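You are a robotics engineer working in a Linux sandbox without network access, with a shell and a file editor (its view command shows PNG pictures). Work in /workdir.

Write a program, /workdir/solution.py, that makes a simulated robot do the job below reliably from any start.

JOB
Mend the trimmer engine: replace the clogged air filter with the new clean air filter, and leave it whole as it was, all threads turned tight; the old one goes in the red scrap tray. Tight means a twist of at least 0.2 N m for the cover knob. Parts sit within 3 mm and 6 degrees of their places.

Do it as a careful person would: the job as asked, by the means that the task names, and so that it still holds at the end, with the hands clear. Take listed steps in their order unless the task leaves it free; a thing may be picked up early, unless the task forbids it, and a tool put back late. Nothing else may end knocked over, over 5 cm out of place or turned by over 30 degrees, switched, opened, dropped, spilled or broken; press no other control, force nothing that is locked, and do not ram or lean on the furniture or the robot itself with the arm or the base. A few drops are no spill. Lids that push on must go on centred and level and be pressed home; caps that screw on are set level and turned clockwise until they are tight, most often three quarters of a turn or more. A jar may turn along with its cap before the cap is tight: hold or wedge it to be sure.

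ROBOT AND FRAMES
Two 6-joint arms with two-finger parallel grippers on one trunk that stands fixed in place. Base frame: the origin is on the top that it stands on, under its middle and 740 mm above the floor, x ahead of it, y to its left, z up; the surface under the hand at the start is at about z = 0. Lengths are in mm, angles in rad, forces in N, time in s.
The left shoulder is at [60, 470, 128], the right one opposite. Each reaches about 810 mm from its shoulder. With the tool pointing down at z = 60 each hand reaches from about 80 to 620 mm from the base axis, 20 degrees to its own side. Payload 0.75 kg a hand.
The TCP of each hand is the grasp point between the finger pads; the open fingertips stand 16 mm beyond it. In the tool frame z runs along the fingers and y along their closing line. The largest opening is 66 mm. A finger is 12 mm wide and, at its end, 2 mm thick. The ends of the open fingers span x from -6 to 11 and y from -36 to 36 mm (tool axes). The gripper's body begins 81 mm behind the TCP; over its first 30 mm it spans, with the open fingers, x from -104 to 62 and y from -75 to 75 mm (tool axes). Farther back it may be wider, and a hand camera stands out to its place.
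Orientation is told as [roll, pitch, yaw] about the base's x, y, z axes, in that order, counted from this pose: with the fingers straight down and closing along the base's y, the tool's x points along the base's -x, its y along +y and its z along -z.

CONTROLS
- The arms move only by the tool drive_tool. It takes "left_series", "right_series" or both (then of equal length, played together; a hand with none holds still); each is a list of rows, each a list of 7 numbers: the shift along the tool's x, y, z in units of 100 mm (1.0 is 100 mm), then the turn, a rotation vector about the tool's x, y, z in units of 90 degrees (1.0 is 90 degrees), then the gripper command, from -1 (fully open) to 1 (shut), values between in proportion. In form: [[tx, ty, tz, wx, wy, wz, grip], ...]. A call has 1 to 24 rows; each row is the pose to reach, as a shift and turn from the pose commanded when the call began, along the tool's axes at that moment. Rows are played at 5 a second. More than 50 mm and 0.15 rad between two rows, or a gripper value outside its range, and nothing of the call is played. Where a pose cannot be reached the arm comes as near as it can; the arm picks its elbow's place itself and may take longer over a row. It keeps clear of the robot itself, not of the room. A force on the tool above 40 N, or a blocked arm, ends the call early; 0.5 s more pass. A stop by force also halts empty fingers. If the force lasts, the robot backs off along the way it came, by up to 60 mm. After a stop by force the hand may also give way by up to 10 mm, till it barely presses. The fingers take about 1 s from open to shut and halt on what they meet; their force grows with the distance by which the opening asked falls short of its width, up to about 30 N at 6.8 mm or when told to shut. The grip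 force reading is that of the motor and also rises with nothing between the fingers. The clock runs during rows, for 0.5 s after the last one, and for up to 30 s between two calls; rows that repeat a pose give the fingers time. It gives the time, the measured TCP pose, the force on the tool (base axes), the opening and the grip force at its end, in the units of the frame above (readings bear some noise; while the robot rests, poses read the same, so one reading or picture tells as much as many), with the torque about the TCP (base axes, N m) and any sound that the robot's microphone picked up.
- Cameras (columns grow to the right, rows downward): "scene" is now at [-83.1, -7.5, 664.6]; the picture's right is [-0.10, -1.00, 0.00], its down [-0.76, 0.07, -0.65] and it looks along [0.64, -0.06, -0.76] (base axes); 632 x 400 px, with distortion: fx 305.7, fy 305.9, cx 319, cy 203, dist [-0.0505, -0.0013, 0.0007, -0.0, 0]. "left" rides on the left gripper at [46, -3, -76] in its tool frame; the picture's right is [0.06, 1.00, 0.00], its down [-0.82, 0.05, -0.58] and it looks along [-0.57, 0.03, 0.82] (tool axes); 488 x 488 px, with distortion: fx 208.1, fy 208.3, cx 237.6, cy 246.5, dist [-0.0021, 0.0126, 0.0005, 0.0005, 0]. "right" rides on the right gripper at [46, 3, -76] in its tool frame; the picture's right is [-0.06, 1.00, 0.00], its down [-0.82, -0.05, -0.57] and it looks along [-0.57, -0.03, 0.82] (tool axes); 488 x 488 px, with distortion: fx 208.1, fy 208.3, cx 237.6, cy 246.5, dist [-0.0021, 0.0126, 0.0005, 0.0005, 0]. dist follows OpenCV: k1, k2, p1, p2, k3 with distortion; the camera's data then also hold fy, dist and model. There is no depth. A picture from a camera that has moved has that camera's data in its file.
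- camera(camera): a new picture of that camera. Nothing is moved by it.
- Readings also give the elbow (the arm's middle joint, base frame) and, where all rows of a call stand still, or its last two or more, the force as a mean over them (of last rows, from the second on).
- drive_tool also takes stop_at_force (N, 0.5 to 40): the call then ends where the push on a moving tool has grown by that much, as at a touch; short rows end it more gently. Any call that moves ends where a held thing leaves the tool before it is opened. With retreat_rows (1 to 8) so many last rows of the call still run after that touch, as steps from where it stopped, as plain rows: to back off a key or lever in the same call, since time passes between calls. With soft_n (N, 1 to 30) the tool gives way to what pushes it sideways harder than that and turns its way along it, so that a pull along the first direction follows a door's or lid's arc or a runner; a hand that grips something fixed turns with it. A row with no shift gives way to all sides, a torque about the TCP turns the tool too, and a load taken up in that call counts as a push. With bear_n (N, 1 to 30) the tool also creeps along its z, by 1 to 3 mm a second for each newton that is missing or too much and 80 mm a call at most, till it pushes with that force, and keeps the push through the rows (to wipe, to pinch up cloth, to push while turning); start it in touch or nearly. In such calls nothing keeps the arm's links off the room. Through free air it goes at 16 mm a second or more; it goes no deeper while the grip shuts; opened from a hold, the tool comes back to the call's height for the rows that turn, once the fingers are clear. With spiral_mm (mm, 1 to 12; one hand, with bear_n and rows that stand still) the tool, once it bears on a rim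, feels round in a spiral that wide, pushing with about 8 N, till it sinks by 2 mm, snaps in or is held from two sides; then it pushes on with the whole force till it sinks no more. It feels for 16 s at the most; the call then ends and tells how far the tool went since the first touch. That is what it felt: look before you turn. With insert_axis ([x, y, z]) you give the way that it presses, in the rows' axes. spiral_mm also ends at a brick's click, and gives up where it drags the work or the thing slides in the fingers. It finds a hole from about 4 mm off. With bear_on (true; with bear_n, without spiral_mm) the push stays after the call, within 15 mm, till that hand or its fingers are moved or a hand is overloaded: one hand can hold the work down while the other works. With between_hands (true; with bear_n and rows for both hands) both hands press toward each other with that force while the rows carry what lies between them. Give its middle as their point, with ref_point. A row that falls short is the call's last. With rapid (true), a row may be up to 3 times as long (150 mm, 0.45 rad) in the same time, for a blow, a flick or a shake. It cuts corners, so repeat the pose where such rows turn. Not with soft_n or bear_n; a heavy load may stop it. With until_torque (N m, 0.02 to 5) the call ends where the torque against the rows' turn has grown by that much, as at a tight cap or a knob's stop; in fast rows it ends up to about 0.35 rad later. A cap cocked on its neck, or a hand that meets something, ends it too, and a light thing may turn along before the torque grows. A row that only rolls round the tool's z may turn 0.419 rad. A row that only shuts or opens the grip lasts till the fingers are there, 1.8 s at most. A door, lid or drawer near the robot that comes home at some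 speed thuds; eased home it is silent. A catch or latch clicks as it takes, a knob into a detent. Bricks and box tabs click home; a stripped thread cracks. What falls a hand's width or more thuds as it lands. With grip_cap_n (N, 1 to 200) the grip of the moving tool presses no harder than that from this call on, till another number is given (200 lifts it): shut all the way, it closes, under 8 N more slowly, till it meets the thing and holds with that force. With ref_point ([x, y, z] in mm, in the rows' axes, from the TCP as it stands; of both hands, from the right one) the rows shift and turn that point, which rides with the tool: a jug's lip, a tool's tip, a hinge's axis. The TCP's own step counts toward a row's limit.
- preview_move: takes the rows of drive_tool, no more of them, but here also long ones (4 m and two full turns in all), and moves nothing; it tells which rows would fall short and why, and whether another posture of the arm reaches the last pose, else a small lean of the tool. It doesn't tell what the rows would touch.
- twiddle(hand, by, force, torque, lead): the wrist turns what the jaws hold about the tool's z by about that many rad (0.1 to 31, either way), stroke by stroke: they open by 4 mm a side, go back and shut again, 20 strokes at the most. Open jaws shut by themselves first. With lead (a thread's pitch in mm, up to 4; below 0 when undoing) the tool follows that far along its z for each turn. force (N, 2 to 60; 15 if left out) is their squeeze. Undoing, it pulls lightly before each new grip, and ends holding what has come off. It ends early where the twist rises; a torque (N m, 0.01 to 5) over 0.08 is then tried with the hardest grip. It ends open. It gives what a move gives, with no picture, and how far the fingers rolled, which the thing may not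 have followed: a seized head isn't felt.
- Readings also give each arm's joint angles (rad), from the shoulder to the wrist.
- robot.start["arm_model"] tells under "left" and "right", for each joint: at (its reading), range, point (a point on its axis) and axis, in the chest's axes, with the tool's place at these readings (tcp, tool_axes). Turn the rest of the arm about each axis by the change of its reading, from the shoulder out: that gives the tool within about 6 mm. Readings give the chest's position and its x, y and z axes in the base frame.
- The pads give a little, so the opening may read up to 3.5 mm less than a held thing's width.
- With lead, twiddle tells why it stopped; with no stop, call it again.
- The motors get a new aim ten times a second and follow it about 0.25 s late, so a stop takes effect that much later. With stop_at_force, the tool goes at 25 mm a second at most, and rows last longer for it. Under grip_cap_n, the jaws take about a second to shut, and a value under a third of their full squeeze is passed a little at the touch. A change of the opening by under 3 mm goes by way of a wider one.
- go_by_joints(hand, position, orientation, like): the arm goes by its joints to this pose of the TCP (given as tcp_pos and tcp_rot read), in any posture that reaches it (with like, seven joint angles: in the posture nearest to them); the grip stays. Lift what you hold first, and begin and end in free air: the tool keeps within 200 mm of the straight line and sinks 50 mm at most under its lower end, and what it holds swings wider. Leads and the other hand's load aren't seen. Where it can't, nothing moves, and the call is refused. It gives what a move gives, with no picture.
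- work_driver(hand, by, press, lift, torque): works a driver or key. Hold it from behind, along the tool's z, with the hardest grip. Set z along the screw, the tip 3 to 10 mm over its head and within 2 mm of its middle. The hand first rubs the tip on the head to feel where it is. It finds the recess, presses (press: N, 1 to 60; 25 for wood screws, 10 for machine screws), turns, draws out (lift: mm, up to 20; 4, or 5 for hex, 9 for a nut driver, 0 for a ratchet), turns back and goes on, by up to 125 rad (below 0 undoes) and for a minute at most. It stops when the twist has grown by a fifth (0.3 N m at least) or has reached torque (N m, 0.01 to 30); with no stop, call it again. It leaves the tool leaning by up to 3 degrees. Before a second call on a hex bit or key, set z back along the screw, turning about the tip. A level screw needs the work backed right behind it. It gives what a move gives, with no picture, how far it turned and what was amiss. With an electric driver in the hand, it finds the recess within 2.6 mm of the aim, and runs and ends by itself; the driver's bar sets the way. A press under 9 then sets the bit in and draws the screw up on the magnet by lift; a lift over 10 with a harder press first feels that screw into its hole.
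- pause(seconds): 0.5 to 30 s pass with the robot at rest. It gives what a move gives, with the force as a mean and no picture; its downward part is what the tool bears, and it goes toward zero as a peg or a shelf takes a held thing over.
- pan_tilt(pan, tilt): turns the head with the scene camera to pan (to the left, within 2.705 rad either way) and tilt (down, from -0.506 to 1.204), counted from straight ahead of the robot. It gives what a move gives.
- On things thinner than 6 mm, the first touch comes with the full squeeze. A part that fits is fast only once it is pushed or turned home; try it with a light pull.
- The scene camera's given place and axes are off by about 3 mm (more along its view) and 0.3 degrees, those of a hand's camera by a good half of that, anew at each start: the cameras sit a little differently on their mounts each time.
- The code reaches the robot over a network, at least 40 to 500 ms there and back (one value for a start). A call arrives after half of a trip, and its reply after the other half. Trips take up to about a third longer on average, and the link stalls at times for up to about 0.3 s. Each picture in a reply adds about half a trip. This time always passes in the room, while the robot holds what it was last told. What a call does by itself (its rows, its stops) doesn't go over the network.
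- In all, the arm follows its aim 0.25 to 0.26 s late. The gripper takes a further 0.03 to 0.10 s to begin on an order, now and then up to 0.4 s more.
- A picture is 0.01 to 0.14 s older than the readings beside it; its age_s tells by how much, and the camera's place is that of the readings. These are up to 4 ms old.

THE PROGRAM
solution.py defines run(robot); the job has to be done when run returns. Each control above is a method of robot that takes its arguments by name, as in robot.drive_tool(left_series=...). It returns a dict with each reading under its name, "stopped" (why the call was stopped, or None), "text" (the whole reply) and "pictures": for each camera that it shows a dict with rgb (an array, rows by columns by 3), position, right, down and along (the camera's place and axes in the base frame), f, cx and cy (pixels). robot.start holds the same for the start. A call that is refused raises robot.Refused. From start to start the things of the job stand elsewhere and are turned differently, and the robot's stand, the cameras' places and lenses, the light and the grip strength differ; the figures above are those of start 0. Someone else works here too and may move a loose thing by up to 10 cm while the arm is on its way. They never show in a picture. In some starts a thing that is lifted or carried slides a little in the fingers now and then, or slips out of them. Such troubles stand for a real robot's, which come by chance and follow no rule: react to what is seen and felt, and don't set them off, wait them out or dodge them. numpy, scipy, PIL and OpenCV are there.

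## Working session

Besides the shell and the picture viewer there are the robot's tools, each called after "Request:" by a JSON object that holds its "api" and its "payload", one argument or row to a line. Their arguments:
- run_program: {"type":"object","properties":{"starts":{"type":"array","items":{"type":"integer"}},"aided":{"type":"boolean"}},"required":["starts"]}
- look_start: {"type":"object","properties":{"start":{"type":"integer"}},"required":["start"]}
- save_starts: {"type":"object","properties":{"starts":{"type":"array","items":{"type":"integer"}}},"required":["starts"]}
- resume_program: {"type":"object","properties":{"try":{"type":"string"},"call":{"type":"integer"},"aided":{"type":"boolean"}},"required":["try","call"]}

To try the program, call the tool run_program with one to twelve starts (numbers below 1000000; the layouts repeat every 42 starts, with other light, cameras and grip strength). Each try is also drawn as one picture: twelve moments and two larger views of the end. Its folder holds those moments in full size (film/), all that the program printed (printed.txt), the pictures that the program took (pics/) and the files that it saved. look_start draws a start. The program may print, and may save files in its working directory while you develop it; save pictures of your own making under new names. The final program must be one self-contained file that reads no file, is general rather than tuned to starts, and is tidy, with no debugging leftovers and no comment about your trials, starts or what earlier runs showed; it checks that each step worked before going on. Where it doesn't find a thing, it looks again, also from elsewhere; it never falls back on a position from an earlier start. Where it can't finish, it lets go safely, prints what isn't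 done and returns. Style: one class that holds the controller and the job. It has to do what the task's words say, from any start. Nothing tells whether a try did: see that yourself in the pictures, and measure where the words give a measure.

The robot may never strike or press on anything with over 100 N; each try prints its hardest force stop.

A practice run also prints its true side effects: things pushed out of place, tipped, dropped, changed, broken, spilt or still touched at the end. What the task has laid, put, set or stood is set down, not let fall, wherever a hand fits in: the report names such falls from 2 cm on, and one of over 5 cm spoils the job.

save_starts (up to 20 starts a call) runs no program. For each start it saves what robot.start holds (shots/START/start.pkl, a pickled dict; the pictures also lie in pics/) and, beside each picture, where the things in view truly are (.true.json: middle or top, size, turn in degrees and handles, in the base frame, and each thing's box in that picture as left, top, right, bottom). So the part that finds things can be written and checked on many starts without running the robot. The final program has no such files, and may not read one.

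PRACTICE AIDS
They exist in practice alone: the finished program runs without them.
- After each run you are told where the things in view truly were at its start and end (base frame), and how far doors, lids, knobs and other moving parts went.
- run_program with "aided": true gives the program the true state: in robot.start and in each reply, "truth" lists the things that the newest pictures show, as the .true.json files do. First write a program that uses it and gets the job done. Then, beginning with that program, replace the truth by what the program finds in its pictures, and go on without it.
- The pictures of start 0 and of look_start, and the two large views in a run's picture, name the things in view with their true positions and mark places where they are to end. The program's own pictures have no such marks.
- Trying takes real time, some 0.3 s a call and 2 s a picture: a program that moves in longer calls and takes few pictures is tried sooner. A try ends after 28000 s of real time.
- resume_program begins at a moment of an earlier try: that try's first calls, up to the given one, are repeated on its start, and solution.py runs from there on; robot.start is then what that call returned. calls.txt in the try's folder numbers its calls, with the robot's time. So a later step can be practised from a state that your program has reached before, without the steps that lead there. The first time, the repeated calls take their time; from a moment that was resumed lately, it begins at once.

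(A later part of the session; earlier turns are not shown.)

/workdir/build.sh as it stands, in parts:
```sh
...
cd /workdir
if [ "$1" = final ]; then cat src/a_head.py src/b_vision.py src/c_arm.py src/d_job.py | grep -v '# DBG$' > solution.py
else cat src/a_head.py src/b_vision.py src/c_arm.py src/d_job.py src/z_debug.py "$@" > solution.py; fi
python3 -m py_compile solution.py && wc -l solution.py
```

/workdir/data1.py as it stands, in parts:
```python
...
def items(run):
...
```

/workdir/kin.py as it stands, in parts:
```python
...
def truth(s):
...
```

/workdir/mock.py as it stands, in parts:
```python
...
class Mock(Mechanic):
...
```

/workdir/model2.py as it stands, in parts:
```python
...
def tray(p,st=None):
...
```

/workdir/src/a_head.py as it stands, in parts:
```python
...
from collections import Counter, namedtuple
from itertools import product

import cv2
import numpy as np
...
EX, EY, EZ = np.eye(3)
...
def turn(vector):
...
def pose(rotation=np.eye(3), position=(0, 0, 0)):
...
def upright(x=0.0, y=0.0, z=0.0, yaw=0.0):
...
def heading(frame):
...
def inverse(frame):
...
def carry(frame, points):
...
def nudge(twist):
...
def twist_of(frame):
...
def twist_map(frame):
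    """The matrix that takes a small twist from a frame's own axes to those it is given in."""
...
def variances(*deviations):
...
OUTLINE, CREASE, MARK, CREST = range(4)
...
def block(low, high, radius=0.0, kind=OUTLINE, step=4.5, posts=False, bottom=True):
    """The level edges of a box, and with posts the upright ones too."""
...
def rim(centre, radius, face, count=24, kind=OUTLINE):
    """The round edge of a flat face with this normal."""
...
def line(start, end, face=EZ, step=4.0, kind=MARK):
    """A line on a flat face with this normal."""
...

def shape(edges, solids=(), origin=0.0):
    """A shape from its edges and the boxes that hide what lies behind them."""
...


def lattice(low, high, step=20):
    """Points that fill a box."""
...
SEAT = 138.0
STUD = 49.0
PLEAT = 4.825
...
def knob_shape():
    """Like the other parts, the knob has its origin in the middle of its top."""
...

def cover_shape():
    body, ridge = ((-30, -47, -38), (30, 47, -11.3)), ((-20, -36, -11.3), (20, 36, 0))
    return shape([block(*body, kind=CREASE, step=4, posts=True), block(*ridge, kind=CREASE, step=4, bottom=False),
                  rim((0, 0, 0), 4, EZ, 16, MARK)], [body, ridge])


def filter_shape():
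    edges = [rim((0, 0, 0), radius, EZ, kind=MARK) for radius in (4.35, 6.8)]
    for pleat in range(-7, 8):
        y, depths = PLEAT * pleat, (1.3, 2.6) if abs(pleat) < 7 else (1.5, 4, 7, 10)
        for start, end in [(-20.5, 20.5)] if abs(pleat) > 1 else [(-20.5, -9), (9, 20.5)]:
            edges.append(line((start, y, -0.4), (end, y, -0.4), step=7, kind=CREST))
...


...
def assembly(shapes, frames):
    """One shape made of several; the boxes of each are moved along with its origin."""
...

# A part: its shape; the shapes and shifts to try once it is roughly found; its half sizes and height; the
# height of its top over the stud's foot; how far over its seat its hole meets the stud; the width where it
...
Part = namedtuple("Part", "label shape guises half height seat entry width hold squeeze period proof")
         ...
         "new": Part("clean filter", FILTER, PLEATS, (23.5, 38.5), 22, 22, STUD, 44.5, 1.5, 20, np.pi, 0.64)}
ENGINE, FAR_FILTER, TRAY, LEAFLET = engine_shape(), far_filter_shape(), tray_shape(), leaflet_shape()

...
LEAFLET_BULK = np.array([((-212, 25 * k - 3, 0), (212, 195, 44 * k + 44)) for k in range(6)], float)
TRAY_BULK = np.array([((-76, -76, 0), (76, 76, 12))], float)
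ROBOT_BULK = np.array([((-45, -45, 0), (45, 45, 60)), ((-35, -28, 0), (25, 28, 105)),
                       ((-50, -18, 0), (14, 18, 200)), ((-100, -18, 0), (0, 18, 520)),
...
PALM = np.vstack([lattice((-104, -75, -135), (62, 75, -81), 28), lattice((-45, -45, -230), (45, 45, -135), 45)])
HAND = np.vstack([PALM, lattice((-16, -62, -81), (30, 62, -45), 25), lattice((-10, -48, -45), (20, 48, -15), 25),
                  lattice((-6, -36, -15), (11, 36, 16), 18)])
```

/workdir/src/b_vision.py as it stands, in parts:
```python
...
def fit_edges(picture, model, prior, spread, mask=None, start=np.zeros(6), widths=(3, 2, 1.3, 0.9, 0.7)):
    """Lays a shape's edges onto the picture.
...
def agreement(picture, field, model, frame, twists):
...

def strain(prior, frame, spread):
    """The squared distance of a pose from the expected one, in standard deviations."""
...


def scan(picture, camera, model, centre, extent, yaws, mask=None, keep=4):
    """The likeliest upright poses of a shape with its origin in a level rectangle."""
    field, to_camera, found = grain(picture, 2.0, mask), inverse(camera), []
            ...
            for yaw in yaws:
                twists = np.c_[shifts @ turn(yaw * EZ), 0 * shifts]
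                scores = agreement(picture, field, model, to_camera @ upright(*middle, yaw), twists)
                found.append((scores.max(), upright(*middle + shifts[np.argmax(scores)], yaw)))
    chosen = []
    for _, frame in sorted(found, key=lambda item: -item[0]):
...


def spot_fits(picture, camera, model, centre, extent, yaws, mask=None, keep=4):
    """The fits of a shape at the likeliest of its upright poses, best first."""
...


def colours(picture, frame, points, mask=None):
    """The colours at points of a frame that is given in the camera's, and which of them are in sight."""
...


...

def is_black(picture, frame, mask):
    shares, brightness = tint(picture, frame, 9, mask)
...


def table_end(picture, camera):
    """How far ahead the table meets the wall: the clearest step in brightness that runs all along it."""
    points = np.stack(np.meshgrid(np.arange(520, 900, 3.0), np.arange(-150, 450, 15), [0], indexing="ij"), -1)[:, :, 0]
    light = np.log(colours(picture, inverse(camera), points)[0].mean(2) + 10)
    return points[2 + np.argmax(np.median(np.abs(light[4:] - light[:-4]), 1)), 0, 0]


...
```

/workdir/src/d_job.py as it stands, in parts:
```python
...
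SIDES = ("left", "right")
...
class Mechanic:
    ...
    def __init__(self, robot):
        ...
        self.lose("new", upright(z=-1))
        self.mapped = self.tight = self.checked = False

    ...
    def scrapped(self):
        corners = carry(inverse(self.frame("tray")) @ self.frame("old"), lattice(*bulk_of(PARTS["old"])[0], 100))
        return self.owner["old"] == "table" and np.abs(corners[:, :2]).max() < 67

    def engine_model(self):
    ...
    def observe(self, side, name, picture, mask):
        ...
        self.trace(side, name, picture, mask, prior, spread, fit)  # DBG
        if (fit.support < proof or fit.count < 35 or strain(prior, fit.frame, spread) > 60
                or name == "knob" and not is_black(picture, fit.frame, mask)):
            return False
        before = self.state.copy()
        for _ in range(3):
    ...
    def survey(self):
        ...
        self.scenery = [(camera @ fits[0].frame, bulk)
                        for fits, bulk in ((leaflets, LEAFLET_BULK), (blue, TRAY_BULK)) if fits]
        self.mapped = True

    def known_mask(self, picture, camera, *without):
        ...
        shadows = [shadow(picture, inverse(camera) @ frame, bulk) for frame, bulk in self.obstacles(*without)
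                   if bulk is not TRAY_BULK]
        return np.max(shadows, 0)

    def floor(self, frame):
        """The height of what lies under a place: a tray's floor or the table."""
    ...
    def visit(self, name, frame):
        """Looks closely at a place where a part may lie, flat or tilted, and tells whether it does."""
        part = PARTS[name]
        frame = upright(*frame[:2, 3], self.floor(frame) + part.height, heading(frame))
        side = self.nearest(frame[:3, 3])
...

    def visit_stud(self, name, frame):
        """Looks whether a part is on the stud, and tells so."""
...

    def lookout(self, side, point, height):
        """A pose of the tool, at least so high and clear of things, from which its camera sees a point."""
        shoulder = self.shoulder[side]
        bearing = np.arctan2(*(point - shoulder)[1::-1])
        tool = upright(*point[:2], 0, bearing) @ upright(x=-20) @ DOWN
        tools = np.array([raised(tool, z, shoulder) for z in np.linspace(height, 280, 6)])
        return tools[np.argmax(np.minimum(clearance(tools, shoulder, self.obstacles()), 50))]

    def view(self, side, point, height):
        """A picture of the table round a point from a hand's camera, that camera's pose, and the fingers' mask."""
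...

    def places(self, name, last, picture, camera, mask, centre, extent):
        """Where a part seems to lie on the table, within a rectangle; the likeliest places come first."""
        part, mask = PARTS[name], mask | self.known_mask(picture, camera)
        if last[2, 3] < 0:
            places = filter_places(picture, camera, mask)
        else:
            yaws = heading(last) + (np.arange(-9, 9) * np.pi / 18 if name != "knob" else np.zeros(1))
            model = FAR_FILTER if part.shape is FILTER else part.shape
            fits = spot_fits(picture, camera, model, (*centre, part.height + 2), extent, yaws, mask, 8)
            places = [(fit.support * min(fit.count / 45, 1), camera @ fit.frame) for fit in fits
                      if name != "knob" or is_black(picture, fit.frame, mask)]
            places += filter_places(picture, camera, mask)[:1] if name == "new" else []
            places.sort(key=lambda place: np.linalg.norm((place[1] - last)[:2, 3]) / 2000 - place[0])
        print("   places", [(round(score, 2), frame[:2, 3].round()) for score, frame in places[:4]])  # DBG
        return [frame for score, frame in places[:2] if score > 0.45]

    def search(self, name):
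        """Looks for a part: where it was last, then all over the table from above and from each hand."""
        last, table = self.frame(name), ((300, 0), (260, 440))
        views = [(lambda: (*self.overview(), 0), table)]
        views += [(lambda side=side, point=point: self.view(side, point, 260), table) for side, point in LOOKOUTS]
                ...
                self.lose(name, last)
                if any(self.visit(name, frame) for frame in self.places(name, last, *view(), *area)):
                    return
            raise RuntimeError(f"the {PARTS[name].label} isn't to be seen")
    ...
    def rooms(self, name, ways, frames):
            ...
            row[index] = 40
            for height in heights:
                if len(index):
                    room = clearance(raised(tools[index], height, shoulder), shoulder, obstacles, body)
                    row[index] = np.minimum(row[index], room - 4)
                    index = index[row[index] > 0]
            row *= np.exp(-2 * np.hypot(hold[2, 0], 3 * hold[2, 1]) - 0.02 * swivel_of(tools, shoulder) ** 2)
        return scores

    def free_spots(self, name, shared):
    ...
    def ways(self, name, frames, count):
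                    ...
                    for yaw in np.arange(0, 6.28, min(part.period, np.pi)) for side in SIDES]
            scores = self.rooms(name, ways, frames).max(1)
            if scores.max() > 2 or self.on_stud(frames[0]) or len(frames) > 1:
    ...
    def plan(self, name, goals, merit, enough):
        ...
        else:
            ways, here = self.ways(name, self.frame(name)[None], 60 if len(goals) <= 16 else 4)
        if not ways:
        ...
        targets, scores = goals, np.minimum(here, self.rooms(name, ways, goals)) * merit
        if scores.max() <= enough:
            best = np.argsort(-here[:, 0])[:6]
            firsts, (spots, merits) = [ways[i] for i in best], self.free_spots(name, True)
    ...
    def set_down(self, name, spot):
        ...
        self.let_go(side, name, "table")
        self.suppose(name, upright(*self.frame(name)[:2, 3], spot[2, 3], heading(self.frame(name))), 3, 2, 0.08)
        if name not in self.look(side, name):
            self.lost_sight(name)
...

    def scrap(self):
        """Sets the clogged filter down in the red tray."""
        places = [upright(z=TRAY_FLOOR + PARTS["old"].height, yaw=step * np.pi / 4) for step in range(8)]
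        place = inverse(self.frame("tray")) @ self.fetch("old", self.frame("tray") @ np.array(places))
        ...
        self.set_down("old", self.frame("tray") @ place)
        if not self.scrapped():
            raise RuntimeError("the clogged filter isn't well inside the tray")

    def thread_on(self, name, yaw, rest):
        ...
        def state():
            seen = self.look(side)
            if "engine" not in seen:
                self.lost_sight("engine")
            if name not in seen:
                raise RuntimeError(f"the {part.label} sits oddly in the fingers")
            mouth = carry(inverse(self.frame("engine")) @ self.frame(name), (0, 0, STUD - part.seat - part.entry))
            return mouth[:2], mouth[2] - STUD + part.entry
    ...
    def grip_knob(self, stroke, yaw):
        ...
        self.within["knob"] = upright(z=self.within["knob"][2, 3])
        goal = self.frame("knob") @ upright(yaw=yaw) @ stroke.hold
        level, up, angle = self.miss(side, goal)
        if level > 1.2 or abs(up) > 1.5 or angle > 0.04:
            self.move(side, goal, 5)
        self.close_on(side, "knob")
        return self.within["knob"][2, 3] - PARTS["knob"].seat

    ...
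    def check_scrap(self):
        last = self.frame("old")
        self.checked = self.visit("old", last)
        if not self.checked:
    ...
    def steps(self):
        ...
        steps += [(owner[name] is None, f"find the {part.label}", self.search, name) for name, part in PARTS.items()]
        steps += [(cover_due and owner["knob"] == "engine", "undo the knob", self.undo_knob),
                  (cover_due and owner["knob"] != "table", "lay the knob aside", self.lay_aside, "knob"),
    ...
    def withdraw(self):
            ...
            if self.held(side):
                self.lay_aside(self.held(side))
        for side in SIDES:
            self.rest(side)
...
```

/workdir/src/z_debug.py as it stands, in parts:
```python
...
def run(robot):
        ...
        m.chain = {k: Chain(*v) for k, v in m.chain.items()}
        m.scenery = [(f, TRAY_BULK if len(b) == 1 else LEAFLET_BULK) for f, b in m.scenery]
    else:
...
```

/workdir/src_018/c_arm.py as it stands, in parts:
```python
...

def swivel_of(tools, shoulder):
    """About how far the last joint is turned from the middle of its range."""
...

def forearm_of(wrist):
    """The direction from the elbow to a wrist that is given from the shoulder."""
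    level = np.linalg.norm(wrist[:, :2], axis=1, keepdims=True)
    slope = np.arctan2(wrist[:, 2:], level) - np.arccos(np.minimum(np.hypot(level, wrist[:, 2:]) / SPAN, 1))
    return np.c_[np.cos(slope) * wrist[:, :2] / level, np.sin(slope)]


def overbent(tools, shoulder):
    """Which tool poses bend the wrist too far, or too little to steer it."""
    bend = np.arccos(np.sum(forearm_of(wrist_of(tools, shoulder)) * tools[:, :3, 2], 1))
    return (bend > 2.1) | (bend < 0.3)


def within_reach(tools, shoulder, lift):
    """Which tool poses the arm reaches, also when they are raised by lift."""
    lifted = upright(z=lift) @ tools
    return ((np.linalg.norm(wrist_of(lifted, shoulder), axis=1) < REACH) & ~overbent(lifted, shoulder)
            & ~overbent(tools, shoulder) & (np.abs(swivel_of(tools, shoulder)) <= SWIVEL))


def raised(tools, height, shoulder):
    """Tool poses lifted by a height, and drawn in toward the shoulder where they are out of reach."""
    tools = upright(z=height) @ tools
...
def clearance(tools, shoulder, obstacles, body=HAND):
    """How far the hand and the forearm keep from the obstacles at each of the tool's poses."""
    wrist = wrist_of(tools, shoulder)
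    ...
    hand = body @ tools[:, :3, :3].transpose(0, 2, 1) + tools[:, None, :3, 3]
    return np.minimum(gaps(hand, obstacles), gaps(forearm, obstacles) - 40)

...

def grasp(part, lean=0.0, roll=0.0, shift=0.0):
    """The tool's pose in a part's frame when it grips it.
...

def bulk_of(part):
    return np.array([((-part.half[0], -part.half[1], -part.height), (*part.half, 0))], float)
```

View /workdir/v/a.png

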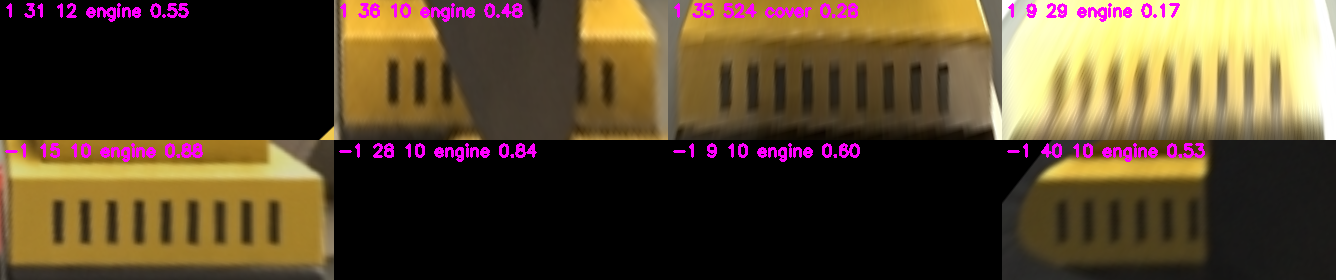

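```bash
cd /workdir; cat mock.py; python3 - <<'E'
def sub(f,a,b):
    s=open(f).read(); assert s.count(a)==1,(f,a,s.count(a)); open(f,'w').write(s.replace(a,b))
def cut(f,a,b,new):
    s=open(f).read(); i=s.index(a); j=s.index(b,i); open(f,'w').write(s[:i]+new+s[j:])
H,V,C,J='src/a_head.py','src/b_vision.py','src/c_arm.py','src/d_job.py'
# ---- shapes and parts
cut(H,'def cover_shape():','def filter_shape():','''def cover_shape():
    body, ridge = ((-30, -47, -38), (30, 47, -11.3)), ((-20, -36, -11.3), (20, 36, 0))
    edges = [block(*body, kind=CREASE, step=4, posts=True), block(*ridge, kind=CREASE, step=4, bottom=False),
             rim((0, 0, 0), 4, EZ, 16, MARK), rim((0, 0, -13.8), 4, -EZ, 16, MARK),
             oblong(27.5, 44.5, -13.8, -EZ), oblong(27.5, 44.5, -38, -EZ)]
    walls = [((x - 1, -47, -38), (x + 1, 47, -13)) for x in (-29, 29)]
    walls += [((-30, y - 1, -38), (30, y + 1, -13)) for y in (-46, 46)]
    return shape(edges, [((-30, -47, -13.8), (30, 47, -11.3)), ridge, *walls])


''')
sub(H,'''def shape(edges,''','''def oblong(x, y, z, face, step=4.0):
    """The lines round a level rectangle with these half sizes."""
    corners = [(x, y, z), (-x, y, z), (-x, -y, z), (x, -y, z)]
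    return np.vstack([line(corners[i - 1], corners[i], face, step) for i in range(4)])


def shape(edges,''')
cut(H,'# A part: its shape;','ENGINE, FAR_FILTER','''class Part(NamedTuple):
    label: str
    shape: Shape
    guises: list  # The shapes, and the shifts along y, to try once it is roughly found.
    colour: tuple  # Its shares of red, green and blue.
    glare: float  # The brightest that it may look.
    proof: float  # The support that a fit needs to be believed.
    half: tuple
    height: float
    period: float  # The turn that maps it on itself.
    seat: float  # The height of its top over the stud's foot.
    entry: float  # How far over its seat its hole meets the stud.
    width: float  # Its width where it is gripped.
    hold: float  # The height of the TCP over its top.
    squeeze: float


KNOB, COVER, FILTER = knob_shape(), cover_shape(), filter_shape()
LOBES = [(assembly([KNOB], [upright(yaw=step * np.pi / 16)]), 0) for step in range(32)]
PLEATS = [(FILTER, PLEAT * step) for step in range(-2, 3)]
PARTS = {"knob": Part("knob", KNOB, LOBES, colour=(0.35, 0.33, 0.32), glare=200, proof=0.5, half=(17, 17), height=20,
                      period=np.pi / 4, seat=58, entry=11, width=32, hold=3, squeeze=25),
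         "cover": Part("cover", COVER, [(COVER, 0)], colour=(0.46, 0.37, 0.17), glare=300, proof=0.55, half=(30, 47),
                       height=38, period=2 * np.pi, seat=38, entry=24, width=59, hold=-11, squeeze=25),
         "old": Part("clogged filter", FILTER, PLEATS, colour=(0.44, 0.32, 0.24), glare=160, proof=0.64,
                     half=(23.5, 38.5), height=22, period=np.pi, seat=22, entry=STUD, width=44.5, hold=1.5, squeeze=20)}
PARTS["new"] = PARTS["old"]._replace(label="clean filter", colour=(0.37, 0.34, 0.29), glare=300)
''')
sub(H,"from itertools import product\n","from itertools import product\nfrom typing import NamedTuple\n")
sub(H,'''ROBOT_BULK =''','''WALL_BULK = np.array([((5, -900, 0), (200, 900, 700)), ((-28, -900, 255), (200, 900, 292))], float)
ROBOT_BULK =''')
cut(H,'PALM = ','lattice((-6, -36','''PALM = np.vstack([lattice((-104, -75, -135), (62, 75, -81), 28), lattice((-45, -45, -230), (45, 45, -135), 45),
                  lattice((40, -20, -66), (64, 20, -66), 40)])
HAND = np.vstack([PALM, lattice((-16, -62, -81), (30, 62, -45), 25), lattice((-10, -48, -45), (20, 48, -15), 25),
                  ''')
# ---- vision
cut(V,'def is_black(','def table_end','''def looks_like(picture, part, frame, mask):
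    """Whether the picture has a part's colour where the part would be."""
    shares, brightness = tint(picture, frame @ upright(z=-part.height / 2), part.half[0] / 2, mask)
    return np.abs(shares - part.colour).max() < 0.115 and brightness < part.glare


''')
sub(V,'''    return points[2 + np.argmax(np.median(np.abs(light[4:] - light[:-4]), 1)), 0, 0]''',
'''    steps = np.median(np.abs(light[4:] - light[:-4]), 1)
    return points[3 + np.argmax(steps > 0.6 * steps.max()), 0, 0]''')
sub(V,"the clearest step in","the first clear step in")
sub(V,'''def scan(picture, camera, model, centre, extent, yaws, mask=None, keep=4):
    """The likeliest upright poses of a shape with its origin in a level rectangle."""''',
'''def scan(picture, camera, model, centre, extent, yaws, mask, keep, stance):
    """The likeliest poses of a shape that stands in a stance, at one of the yaws, within a level rectangle."""''')
sub(V,'''                twists = np.c_[shifts @ turn(yaw * EZ), 0 * shifts]
                scores = agreement(picture, field, model, to_camera @ upright(*middle, yaw), twists)
                found.append((scores.max(), upright(*middle + shifts[np.argmax(scores)], yaw)))
''','''                frame = upright(*middle, yaw) @ stance
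                scores = agreement(picture, field, model, to_camera @ frame, np.c_[shifts @ frame[:3, :3], 0 * shifts])
                found.append((scores.max(), upright(*shifts[np.argmax(scores)]) @ frame))
''')
cut(V,'def spot_fits(','def colours(','''def spot_fits(picture, camera, model, centre, extent, yaws, mask=None, keep=4, stance=np.eye(4)):
    """The fits of a shape at the likeliest of its standing poses, best first."""
    axes = twist_map(pose(stance[:3, :3].T))
    spread = axes @ variances(12, 12, 3, 0.006, 0.006, 0.15) @ axes.T
    fits = [fit_edges(picture, model, inverse(camera) @ frame, spread, mask)
            for frame in scan(picture, camera, model, np.array(centre, float), extent, yaws, mask, keep, stance)]
    return sorted(fits, key=lambda fit: -fit.support)


''')
# ---- arm
cut(C,'def swivel_of(','def within_reach(','''def forearm_of(wrist):
    """The direction from the elbow to a wrist that is given from the shoulder."""
    level = np.linalg.norm(wrist[:, :2], axis=1, keepdims=True)
    slope = np.arctan2(wrist[:, 2:], level) - np.arccos(np.minimum(np.hypot(level, wrist[:, 2:]) / SPAN, 1))
    return np.c_[np.cos(slope) * wrist[:, :2] / level, np.sin(slope)]


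def swivel_of(tools, shoulder):
    """How far the last joint is turned from the middle of its range."""
    hinge = np.cross(forearm_of(wrist_of(tools, shoulder)), tools[:, :3, 2])
    return np.arctan2(np.sum(hinge * tools[:, :3, 0], 1), np.sum(hinge * tools[:, :3, 1], 1))


def overbent(tools, shoulder):
    """Which tool poses bend the wrist down too far, or too little to steer it."""
    wrist = wrist_of(tools, shoulder)
    forearm, across = forearm_of(wrist), np.cross(EZ, wrist)
    down = np.sum(np.cross(forearm, tools[:, :3, 2]) * across, 1) / np.linalg.norm(across, axis=1)
    return (np.sum(forearm * tools[:, :3, 2], 1) < np.cos(2.1)) | (down < 0.28)


''')
sub(C,'''    return np.minimum(gaps(hand, obstacles), gaps(forearm, obstacles) - 40)''',
'''    return np.min([gaps(hand, obstacles), gaps(forearm, obstacles) - 40, hand[:, :len(PALM), 2].min(1)], 0)''')
sub(C,"keep from the obstacles at","keep from the obstacles, and the palm from the table, at")
cut(C,'def grasp(','def bulk_of','''def grasp(part, lean=0.0, roll=0.0, shift=0.0, pitch=0.0):
    """The tool's pose in a part's frame when it grips the part, which lies pitched about its x axis.

    The tool leans about the line on which the fingers close, rolls across that line, and is shifted along the part.
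    """
    pads = pose(turn(-pitch * EX), (0, shift, part.hold - 12)) @ upright(z=5 * abs(lean) + 0.3 * part.width * abs(roll))
    return pads @ pose(turn(roll * EY) @ turn(lean * EX)) @ upright(z=12, yaw=np.pi / 2) @ DOWN


def stance_of(part, pitch):
    """The pose of a part that stands with its middle over the origin, pitched about its x axis."""
    height = part.half[1] * abs(np.sin(pitch)) + part.height / 2 * abs(np.cos(pitch))
    return pose(turn(pitch * EX), height * EZ) @ upright(z=part.height / 2)


def pitch_of(frame):
    return np.arctan2(frame[2, 1], frame[2, 2])


def middle_of(part, frame):
    return carry(frame, -part.height / 2 * EZ)


''')
# ---- job
sub(J,'''        if (fit.support < proof or fit.count < 35 or strain(prior, fit.frame, spread) > 60
                or name == "knob" and not is_black(picture, fit.frame, mask)):
            return False
''','''        if (fit.count < 15 or fit.support < max(proof, 0.85 - fit.count / 130) or strain(prior, fit.frame, spread) > 90
                or name in PARTS and not looks_like(picture, PARTS[name], fit.frame, mask)):
            return False
''')
sub(J,'''                        for fits, bulk in ((leaflets, LEAFLET_BULK), (blue, TRAY_BULK)) if fits]
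''','''                        for fits, bulk in ((leaflets, LEAFLET_BULK), (blue, TRAY_BULK)) if fits]
        self.scenery.append((upright(x=table_end(picture, camera)), WALL_BULK))
''')
sub(J,'''                   if bulk is not TRAY_BULK]
        return np.max(shadows, 0)''','''                   if bulk is not TRAY_BULK and bulk is not WALL_BULK]
        return np.max(shadows, 0)''')
cut(J,'    def floor(self','    def visit_stud','''    def floor(self, point):
        """The height of what lies under a point: a tray's floor or the table."""
        trays = [frame for frame, bulk in self.obstacles() if bulk is TRAY_BULK]
        return TRAY_FLOOR * any(np.abs(carry(inverse(tray), point)[:2]).max() < 66 for tray in trays)

    def settled(self, name, frame):
        """The pose nearest to the given one in which a part stands on one of its faces."""
        middle, pitch = middle_of(PARTS[name], frame), np.pi / 2 * np.round(pitch_of(frame) / (np.pi / 2))
        return upright(*middle[:2], self.floor(middle), np.arctan2(*frame[1::-1, 0])) @ stance_of(PARTS[name], pitch)

    def stance_fits(self, name, yaw, picture, camera, mask, centre, extent, keep):
        """Fits of a part that is upright, on end or upside down within a rectangle of the table."""
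        part, fits = PARTS[name], []
        model = FAR_FILTER if part.shape is FILTER else part.shape
        for pitch in (0, np.pi / 2, -np.pi / 2, np.pi):
            yaws = yaw + np.arange(-9, 9) * np.pi / 18
            fits += spot_fits(picture, camera, model, (*centre[:2], self.floor((*centre[:2], 0))), extent,
                              yaws[::18] if name == "knob" and pitch % np.pi == 0 else yaws, mask, keep,
                              stance_of(part, pitch))
        return [fit for fit in fits if looks_like(picture, part, fit.frame, mask)]

    def visit(self, name, frame, yaw):
        """Looks closely at a place where a part may lie, in whatever way, and tells whether it does.

        Of two yaws that look alike it takes the one nearer to the given yaw.
        """
        part, middle = PARTS[name], middle_of(PARTS[name], frame)
        side = self.nearest(middle)
        self.lose(name, frame)
        picture, camera, mask = self.view(side, middle[:2], 100 + middle[2] * 2)
        fits = [match(picture, part, fit.frame, variances(4, 4, 4, 0.03, 0.03, 0.03), mask)
                for fit in self.stance_fits(name, yaw, picture, camera, mask, middle, (25, 25), 2)]
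        print("   stances", [(round(fit.support, 2), fit.count, round(pitch_of(camera @ fit.frame), 1)) for fit in fits])  # DBG
        if not fits:
            return False
        fit = max(fits, key=merit_of)
        if fit.support < 0.8:
            fits = [match(picture, part, fit.frame @ nudge(np.r_[0, 0, 0, tilt]), SLIPPED, mask)
                    for tilt in 0.15 * np.vstack([np.eye(3), -np.eye(3)])]
            print("   tilted", [round(fit.support, 2) for fit in fits])  # DBG
            fit = max(fit, *fits, key=merit_of)
        frame = camera @ fit.frame
        flat = self.settled(name, frame)
        if np.linalg.norm(twist_of(inverse(flat) @ frame) * (1, 1, 1, 100, 100, 100)) < 9:
            self.suppose(name, flat, 4, 1.5, 0.1)
        else:
            self.suppose(name, frame, 3, 3, 0.05)
        return fit.support > part.proof + 0.05 and self.observe(side, name, picture, mask)

''')
sub(V,'def strain(','''def merit_of(fit):
    """A fit's support, less something where few edges bear it out."""
    return fit.support * fit.count / (fit.count + 8)


def strain(''')
cut(J,'    def lookout(self','    def view(self','''    def lookout(self, side, point, height):
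        """A pose of the tool, at least so high and clear of things, from which its camera sees a point."""
        shoulder = self.shoulder[side]
        above = upright(*point[:2], 0, np.arctan2(*(point - shoulder)[1::-1]))
        tools = np.array([raised(above @ upright(x=-back) @ DOWN, z, shoulder)
                          for z in np.linspace(height, 280, 6) for back in (20, 55, 90)])
        return tools[np.argmax(np.minimum(clearance(tools, shoulder, self.obstacles()), 40))]

''')
cut(J,'    def places(self','    def search(self','''    def places(self, name, last, picture, camera, mask, centre, extent):
        """The two likeliest places of a part within a rectangle of the table."""
        mask, places = mask | self.known_mask(picture, camera), []
        if last[2, 3] > 0:
            places = [(merit_of(fit) - np.linalg.norm((camera @ fit.frame - last)[:2, 3]) / 2000, camera @ fit.frame)
                      for fit in self.stance_fits(name, 0, picture, camera, mask, centre, extent, 5)]
        if name == "new":
            places += filter_places(picture, camera, mask)[:1 if places else 2]
        places.sort(key=lambda place: -place[0])
        print("   places", [(round(float(score), 2), frame[:2, 3].round(), round(float(pitch_of(frame)), 1)) for score, frame in places[:5]])  # DBG
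        frames = [frame for score, frame in places if score > 0.38]
        return frames[:1] + [frame for frame in frames if np.linalg.norm((frame - frames[0])[:2, 3]) > 50][:1]

''')
sub(J,'''        last, table = self.frame(name), ((300, 0), (260, 440))
''','''        last, table = self.frame(name), ((330, 0), (290, 440))
''')
sub(J,'''                if any(self.visit(name, frame) for frame in self.places(name, last, *view(), *area)):
''','''                if any(self.visit(name, frame, heading(last)) for frame in self.places(name, last, *view(), *area)):
''')
sub(J,'''self.checked = self.visit("old", last)''','''self.checked = self.visit("old", last, 0)''')
sub(J,'''            for height in heights:
                if len(index):
                    room = clearance(raised(tools[index], height, shoulder), shoulder, obstacles, body)
                    row[index] = np.minimum(row[index], room - 4)
                    index = index[row[index] > 0]
            row *= np.exp(-2 * np.hypot(hold[2, 0], 3 * hold[2, 1]) - 0.02 * swivel_of(tools, shoulder) ** 2)
''','''            for height in heights:
                if len(index):
                    near = [(frame, bulk) for frame, bulk in obstacles if height < 100 or bulk is not WALL_BULK]
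                    room = clearance(raised(tools[index], height, shoulder), shoulder, near, body)
                    row[index] = np.minimum(row[index], room - 4)
                    index = index[row[index] > 0]
            row *= np.exp(-2 * np.hypot(tools[:, 2, 0], 3 * tools[:, 2, 1]) - 0.02 * swivel_of(tools, shoulder) ** 2)
''')
cut(J,'''        part = PARTS[name]
        end = part.half[1] - 17''','''            scores = self.rooms(name, ways, frames).max(1)''','''        part, pitch = PARTS[name], pitch_of(frames[0])
        ends, wide = {part.half[1] - 17, 17 - part.half[1]}, (*LEANS, 0.65, -0.65, 0.8, -0.8)
        for leans, rolls, shifts in ((LEANS, [0], [0]), (wide, (0, 0.2, -0.2, 0.35, -0.35), {0, *ends})):
            holds = [upright(yaw=yaw) @ grasp(part, *style) for style in product(leans, rolls, shifts)
                     for yaw in np.arange(0, 6.28, min(part.period, np.pi))]
            if abs(pitch) > 0.6:
                holds = [grasp(part, *style, pitch) @ upright(yaw=yaw) for yaw in (0, np.pi)
                         for style in product((*wide, 1, -1), rolls, ends) if style[2] * np.sin(pitch) > -10]
            ways = [(side, hold) for hold in holds for side in SIDES]
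''')
sub(J,'''            ways, here = self.ways(name, self.frame(name)[None], 60 if len(goals) <= 16 else 4)''',
'''            ways, here = self.ways(name, self.frame(name)[None], 4 if len(goals) > 350 else 60)''')
sub(J,'''        if scores.max() <= enough:
''','''        if scores.max() <= enough and not self.upset(name):
''')
sub(J,'''        self.suppose(name, upright(*self.frame(name)[:2, 3], spot[2, 3], heading(self.frame(name))), 3, 2, 0.08)
''','''        self.suppose(name, self.settled(name, self.frame(name)), 3, 2, 0.08)
''')
sub(J,'''    def scrap(self):
        """Sets the clogged filter down in the red tray."""
''','''    def turn_over(self, name):
        """Sets a part that is upside down on end, and one that is on end upright; failing that, it gets more room."""
        part, (spots, merits) = PARTS[name], self.free_spots(name, False)
        pick = np.arange(len(spots)) // 16 % 12 == 0
        pitches = np.array([0, 1.5, -1.5, np.pi])
        goals = [spots[pick] @ upright(z=-part.height) @ stance_of(part, pitch) for pitch in pitches]
        gains = np.where(np.cos(pitches) > self.erectness(name) + 0.5, 1, 0.001)
        self.set_down(name, self.fetch(name, np.vstack(goals), np.outer(gains, merits[pick]).ravel()))

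    def scrap(self):
        """Sets the clogged filter down in the red tray."""
        self.laid = False
''')
sub(J,'''        if not self.scrapped():
            raise RuntimeError("the clogged filter isn't well inside the tray")
''','''        self.laid = True
        if not self.scrapped():
            raise RuntimeError("the clogged filter isn't well inside the tray")
''')
sub(J,'''        return self.owner["old"] == "table" and np.abs(corners[:, :2]).max() < 67
''','''        return self.laid and self.owner["old"] == "table" and np.abs(corners[:, :2]).max() < 67

    def erectness(self, name):
        """The cosine of a part's tilt; in a hand, of its tilt when the hand points down."""
        return -self.within[name][2, 2] if self.owner[name] in SIDES else self.within[name][2, 2]

    def upset(self, name):
        return self.erectness(name) < (0.5 if self.owner[name] in SIDES else 0.8)
''')
sub(J,"self.mapped = self.tight = self.checked = False","self.mapped = self.laid = self.tight = self.checked = False")
sub(J,'''        steps += [(cover_due and owner["knob"] == "engine", "undo''','''        steps += [(self.upset(name), f"turn the {part.label} over", self.turn_over, name) for name, part in PARTS.items()]
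        steps += [(cover_due and owner["knob"] == "engine", "undo''')
sub(J,'''                self.lay_aside(self.held(side))
''','''                (self.turn_over if self.upset(self.held(side)) else self.lay_aside)(self.held(side))
''')
sub(J,'''            if "engine" not in seen:
                self.lost_sight("engine")
            if name not in seen:
                raise RuntimeError(f"the {part.label} sits oddly in the fingers")
            mouth''','''            if "engine" not in seen and self.frame(name)[2, 3] - part.height > SEAT + STUD:
                self.lost_sight("engine")
            if name not in seen:
                raise RuntimeError(f"the {part.label} sits oddly in the fingers")
            mouth''')
sub(J,'''        goal = self.frame("knob") @ upright(yaw=yaw) @ stroke.hold
        level, up, angle = self.miss(side, goal)
        if level > 1.2 or abs(up) > 1.5 or angle > 0.04:
            self.move(side, goal, 5)
''','''        goal = self.frame("knob") @ upright(yaw=yaw) @ stroke.hold
        for slack in (1.0, 2.0, 2.5, 2.5):
            level, up, angle = self.miss(side, goal)
            if max(level / 1.2, abs(up) / 1.5, angle / 0.04) > slack:
                self.move(side, goal, 5)
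''')
sub('src/z_debug.py','''m.scenery = [(f, TRAY_BULK if len(b) == 1 else LEAFLET_BULK) for f, b in m.scenery]''','''m.scenery = [(f, {1: TRAY_BULK, 2: WALL_BULK}.get(len(b), LEAFLET_BULK)) for f, b in m.scenery]
        m.__dict__.setdefault("laid", m.owner["old"] == "table")
        if not any(b is WALL_BULK for f, b in m.scenery): m.scenery.append((upright(x=645), WALL_BULK))''')
E
./build.sh
```

```text
# kinematic mock: perfect arm, perfect sight; tests planning and the flow only
exec(''.join(open(f'src/{n}.py').read() for n in('a_head','b_vision','c_arm','d_job')))
import pickle,sys,time; from kin import truth
np.set_printoptions(precision=1,suppress=True,linewidth=200)
def leaf(c):
    C=camera_pose(c); return C@spot_fits(c,C,LEAFLET,(450,0,0),(150,500),np.radians(np.arange(-125,-54,5)))[0].frame
class Robot:
    class Refused(Exception): pass
    def __init__(s,n):
        s.start=pickle.load(open(f'shots/{n}/start.pkl','rb')); s.r=dict(s.start); s.t=0; s.calls=0; s.worst=(99,None); s.m=None
        s.ch={h:chain_of(s.start['arm_model'][h],s.start['chest position']) for h in SIDES}; s.q={h:np.array(s.start[h+'_joint angles'])[JOINTS] for h in SIDES}; s.c=dict(s.q)
    def drive_tool(s,**k):
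        h='left' if 'left_series' in k else 'right'; rows=np.array(k[h+'_series']); assert 1<=len(rows)<=24
        C=forward(s.ch[h],s.c[h])[0]; prev=C; stop=None; m=s.m; tools=[]
        for r in rows:
            G=C@nudge(np.r_[r[:3]*100,r[3:6]*np.pi/2]); t=twist_of(inverse(prev)@G); prev=G
            assert np.linalg.norm(t[:3])<50 and (np.linalg.norm(t[3:])<.15 or (abs(r[:5]).max()==0 and abs(t[5])<.419)),t
            s.c[h]=solve(s.ch[h],G,s.c[h]); e=twist_of(inverse(G)@forward(s.ch[h],s.c[h])[0]); c=s.c[h]
            if abs(e[:3]).max()>.5 or c[2]<.22 or c[2]>3.05 or c[4]>2.15 or abs(c[5])>2.85 or c[1]>1.2 or abs(c[3])>2.5 or c[4]<.15: print('   LIMIT',h,(c*10),e[:3],G[:3,3])
            mi,ha=friction(s.ch[h],G); s.q[h]=s.q[h].clip(c-mi-.85*ha,c-mi+.85*ha); s.t+=.2; tools.append(forward(s.ch[h],s.q[h])[0])
            n=m.held(h)
            if n and 'stop_at_force' in k:
                f=tools[-1]@m.within[n]; on=np.hypot(*(f[:2,3]-m.frame('engine')[:2,3]))<10
                if f[2,3]<((SEAT+PARTS[n].seat+7*(n=='knob')) if on else PARTS[n].height+m.floor(f)): stop='force'; s.c[h]=s.q[h]; break
        tools=np.array(tools)
        if m.scenery:
            near=np.hypot(*(tools[:,:2,3]-m.frame('engine')[:2,3]).T)<25
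            if (~near).any():
                O=[o for o in m.obstacles(*PARTS) if o[1] is not TRAY_BULK]; n=m.held(h); body=HAND if not n else np.vstack([HAND,carry(m.within[n],lattice(*bulk_of(PARTS[n])[0]))])
                cl=clearance(tools[~near],m.shoulder[h],O,body); 
                if cl.min()<s.worst[0]: s.worst=(round(float(cl.min())),h,n,tools[~near][cl.argmin(),:3,3].round())
        s.t+=.8; s.calls+=1; T=forward(s.ch[h],s.q[h])[0]; w=33*(1-rows[-1,6])
        if w==0: w=PARTS[m.held(h) or m.target].width
        q=np.zeros(7); q[JOINTS]=s.q[h]
        s.r=dict(s.r,**{h+'_tcp_pos':T[:3,3],h+'_tcp_rot':Rotation.from_matrix((T@DOWN)[:3,:3]).as_euler('xyz'),h+'_joint angles':q,h+'_width':w,'stopped':stop,'time':s.t}); return s.r
class Mock(Mechanic):
    def __init__(s,n):
        r=Robot(n); r.m=s; super().__init__(r); s.T=truth(n); s.turned=0; s.pics=0; s.notes=[]
    def survey(s):
        s.mapped=True
        for h in SIDES: s.rest(h); s.mount[h]=np.eye(4)
        T=s.T; U=lambda n,z:upright(*T[n]['centre'][:2],z,np.radians(T[n]['yaw']))
        s.suppose('engine',U('cover knob',SEAT)); s.suppose('tray',U('red scrap tray',0) if 'red scrap tray' in T else upright(270,-280))
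        s.scenery=[(U('blue spares tray',0),TRAY_BULK),(U('engine leaflet',0)@upright(0,-96.5) if 'engine leaflet' in T else leaf(s.robot.start['pictures']['scene']),LEAFLET_BULK)]
        s.suppose('new',U('clean air filter',22)); s.visit('new',s.frame('new'))
    def let_go(s,side,name,owner):
        super().let_go(side,name,owner)
        if owner=='engine':
            if not s.seated(name): s.notes.append('OFF%s'%s.within[name][:3,3].round(1))
            s.within[name]=upright(z=PARTS[name].seat,yaw=heading(s.within[name]))
    def look(s,side,*names): s.pics+=1; return {'engine',*names,s.held(side)}
    def close_on(s,side,name): s.target=name; super().close_on(side,name)
    def knob_is_loose(s,side): return True
    def grip_knob(s,*a): super().grip_knob(*a); return 6
    def tighten_knob(s): s.tight=True
    def plan(s,name,*a,**k):
        t=time.time(); o=super().plan(name,*a,**k); s.notes.append(f"{name[0]}{o[0][0].upper()}{'' if np.hypot(*o[1][:2,2])<.05 else '%.2f'%np.hypot(*o[1][:2,2])}>{o[2][0,3]:.0f},{o[2][1,3]:.0f}"+(f'({time.time()-t:.0f}s)' if time.time()-t>2 else '')); return o
if __name__=='__main__':
    for n in map(int,sys.argv[1:]):
        m=Mock(n); m.mend(); st=m.best_stroke(); print(n,st[0][0],'%.2f'%st[1][2,0],'%.1f'%(st[3]-st[2]),*m.notes,'t%.0f'%m.robot.t,m.pics,m.robot.worst,flush=True)
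1797 solution.py
```

```bash
cd /workdir; python3 - <<'E'
def sub(f,a,b):
    s=open(f).read(); assert s.count(a)==1,(f,a,s.count(a)); open(f,'w').write(s.replace(a,b))
J='src/d_job.py'
sub(J,"4 if len(goals) > 350 else 60)","60 if len(goals) <= 16 or self.upset(name) else 4)")
sub(J,"pick = np.arange(len(spots)) // 16 % 12 == 0","pick = np.isin(np.arange(len(spots)) // 16, np.linspace(0, len(spots) // 16 - 1, 3).astype(int))")
M='mock.py'
sub(M,"if f[2,3]<((SEAT+PARTS[n].seat+7*(n=='knob')) if on else PARTS[n].height+m.floor(f))","if (f[2,3]<SEAT+PARTS[n].seat+7*(n=='knob')) if on else carry(f,lattice(*bulk_of(PARTS[n])[0],100))[:,2].min()<m.floor(f[:3,3])")
sub(M,"s.suppose('new',U('clean air filter',22)); s.visit('new',s.frame('new'))","s.scenery.append((upright(x=650 if s.n in NEAR else 692),WALL_BULK)); s.suppose('new',s.settled('new',U('clean air filter',22))); s.visit('new',s.frame('new'),0)\n    def visit(s,name,f,yaw): h=s.nearest(f[:3,3]); s.travel(h,s.lookout(h,f[:3,3],130)); return True")
sub(M,"s.T=truth(n);","s.T=truth(n); s.n=n;")
sub(M,"class Robot:","NEAR={2,9,12,14,18,24,25,26,27,28,29,33,34,36,40,41,1,43,16,17,22}\nclass Robot:")
sub(M,"or c[4]<.15","or c[4]<.15 or abs(c[3])>1.6")
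E
cat > mock2.py <<'E'
from mock import *
rng=np.random.default_rng(int(sys.argv[1])); res=Counter()
for trial in range(int(sys.argv[2])):
    n=int(rng.integers(42)); name=['knob','cover','new'][trial%3]; m=Mock(n); m.survey(); part=PARTS[name]
    for k in('knob','cover','old'): m.suppose(k,upright(-300,0,20))
    while True:
        p=np.r_[rng.uniform(120,540),rng.uniform(-300,340),5]
        if gaps(p[None,None],m.obstacles(name))[0]>part.half[1]+5: break
    m.suppose(name,upright(*p[:2],0,rng.uniform(-3,3))@stance_of(part,np.pi)); t=time.time(); out='loop'
    try:
        for k in range(4):
            m.turn_over(name); m.notes.append('p%.1f'%pitch_of(m.frame(name)))
            if not m.upset(name): out='ok'; break
    except RuntimeError as e: out=str(e)
    res[name,out]+=1; print(n,name,p[:2].round(),'gap %.0f'%gaps(p[None,None],[m.obstacles(name)[-6]])[0],out,*m.notes,m.robot.worst[0],'%.0fs'%(time.time()-t),flush=True)
print(res)
E
(timeout 500 python3 mock2.py 0 18 > o0 2>&1 &) ; timeout 500 python3 mock.py 0 35 31 14 40 15 36 13 4 12 2>&1 | grep -v ^Done | cut -c1-220; cat o0 | cut -c1-200
```

```text
0 l 0.00 5.3 kL>490,210 cL>250,250 oL0.20>110,150(5s) oR0.20>259,-286 nL>274,56 cL>274,56 kL>274,56 t238 47 (28, 'right', 'old', array([103.,  56., 280.]))
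35 r -0.20 1.8 kR0.20>190,-250 cL0.34>190,250 oR0.48>278,-359 nL0.20>362,-11 cL0.34>362,-11 kR0.20>362,-11 t203 42 (36, 'left', None, array([340.,  24., 231.]))
31 l 0.00 5.3 kL>430,290 cL>450,190 oR>266,-345 nR0.28>174,10(6s) cL>174,10 kL>174,10 t210 42 (20, 'right', None, array([396., -69.,  40.]))
14 l 0.00 5.3 kL>470,290 cL>490,190 oL>390,10(3s) oR>205,-291 nL0.20>162,57 cL>162,57 kL>162,57 t228 47 (27, 'left', 'knob', array([470., 290., 141.]))
40 l 0.00 5.3 kL>490,290 cL>390,290 oL>190,-90(12s) oR>270,-280 nL0.20>281,153(10s) cL>281,153 kL>281,153 t237 47 (21, 'left', 'new', array([226., 369.,  34.]))
15 l 0.00 5.3 kL>430,290 cL>490,210 oR0.48>326,-237 nL0.39>283,66 cL>283,66 kL>283,66 t198 42 (0, 'left', 'new', array([307.,  74., 167.]))
36 l 0.00 5.3 kL>470,290 cL>490,190 oR0.48>281,-298 nL>310,67 cL>310,67 kL>310,67 t214 42 (12, 'left', 'new', array([166.,  42.,  28.]))
13 l 0.00 5.2 kL>450,290 cL>490,190 oL0.20>130,-130(3s) oR>287,-257 nL>356,57 cL>356,57 kL>356,57 t245 47 (19, 'left', 'old', array([115., -13., 280.]))
4 l 0.00 5.2 kL>490,290 cL>190,250 oL>150,130(7s) oR0.20>340,-250 nL>348,80 cL>348,80 kL>348,80 t236 47 (34, 'left', None, array([326., 100., 232.]))
12 l 0.00 5.3 kL>490,290 cL>170,270 oL0.48>213,-195 nL0.48>292,135 cL>292,135 kL>292,135 t199 42 (28, 'left', 'knob', array([490., 289., 141.]))
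35 knob [127. 220.] gap 570 ok kL0.61>490,280 p-1.6 kL0.70>490,290 p0.0 6 3s
26 cover [483.  47.] gap 172 ok cL0.34>490,290 p-3.1 cL0.61>490,309(2s) p-1.6 cL0.54>490,290 p0.0 16 5s
20 new [ 132. -220.] gap 565 ok nR0.61>498,138 p1.6 nL0.80>490,290 p0.0 7 2s
17 knob [392.  94.] gap 263 ok kL0.61>497,297 p-1.6 kL1.00>490,300 p-1.6 kL0.70>490,290 p0.0 7 3s
19 cover [532. 139.] gap 165 ok cL0.61>417,177 p-1.6 cL0.70>430,190 p0.0 9 2s
   LIMIT left [11.6 -2.7 21.4  0.6 10.5 28.6] [-0. -0.  0.] [173.5 185.3 147.6]
   LIMIT left [11.7 -2.5 20.4  0.4 12.  28.8] [-0. -0.  0.] [173.6 185.2 169.8]
   LIMIT left [11.8 -2.3 19.3  0.2 13.4 29. ] [-0.  0.  0.] [173.6 185.3 197.1]
   LIMIT left [11.9 -2.1 18.1  0.1 14.9 29.1] [-0.  0.  0.] [173.5 185.4 224.3]
   LIMIT left [11.9 -1.7 16.9 -0.  16.3 29.2] [-0.  0.  0.] [173.4 185.4 251.5]
41 new [177. 162.] gap 478 ok nL0.34>486,280 p-1.6 nL0.70>490,290 p0.0 6 3s
   LIMIT left [ 8.7  6.2  4.8 -0.  20.5 28.7] [-0.  0.  0.] [375.   97.6 275.5]
   LIMIT left [ 8.6  6.7  4.8  0.3 19.1 28.8] [-0.  0.  0.] [397.2  69.2 249.2]
   LIMIT left [ 8.5  7.3  4.6  0.6 17.6 28.6] [-0.  0.  0.] [420.6  41.4 228.3]
   LIMIT left [ 8.4  7.9  4.6  0.9 16.2 28.6] [-0.  0.  0.] [442.2  15.9 202.5]
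15 knob [512. -71.] gap 185 ok kL0.61>497,297 p-1.6 kL0.70>490,290 p0.0 2 2s
13 cover [470. 204.] gap 227 ok cL0.34>483,272 p-1.6 cL0.70>490,290 p0.0 23 3s
33 new [145. -85.] gap 510 ok nL0.20>450,250 p-3.1 nL0.61>450,239(2s) p1.6 nL0.54>450,250 p0.0 15 5s
36 knob [ 290. -173.] gap 365 there is no way to carry the knob 37 0s
26 cover [380. 337.] gap 275 ok cL0.61>490,309 p1.6 cL0.54>490,290 p0.0 37 4s
24 new [313. 185.] gap 342 ok nL0.61>470,239 p-1.6 nL0.70>470,250 p0.0 19 2s
17 knob [450. -35.] gap 205 ok kL0.34>490,290 p3.1 kL0.61>497,297 p-1.6 kL1.00>490,300 p-1.6 kL0.70>490,290 p0.0 7 4s
22 cover [168. 167.] gap 487 ok cL0.61>490,271 p1.6 cL0.54>490,290 p0.0 10 2s
28 new [126. 253.] gap 529 ok nL0.51>486,240 p-1.6 nL0.54>490,250 p0.0 18 3s
40 knob [529. 270.] gap 126 loop kL>490,290 p3.1 kL0.61>490,280 p-1.6 kL1.00>480,290 p-1.6 kL1.00>480,290 p-1.6 7 3s
9 cover [218. 213.] gap 437 ok cL0.48>423,232 p1.6 cL0.70>430,250 p0.0 2 3s
20 new [ 378. -282.] gap 319 ok nR0.61>498,138 p-1.6 nL0.80>490,290 p0.0 7 2s
Counter({('cover', 'ok'): 6, ('new', 'ok'): 6, ('knob', 'ok'): 4, ('knob', 'there is no way to carry the knob'): 1, ('knob', 'loop'): 1})
```

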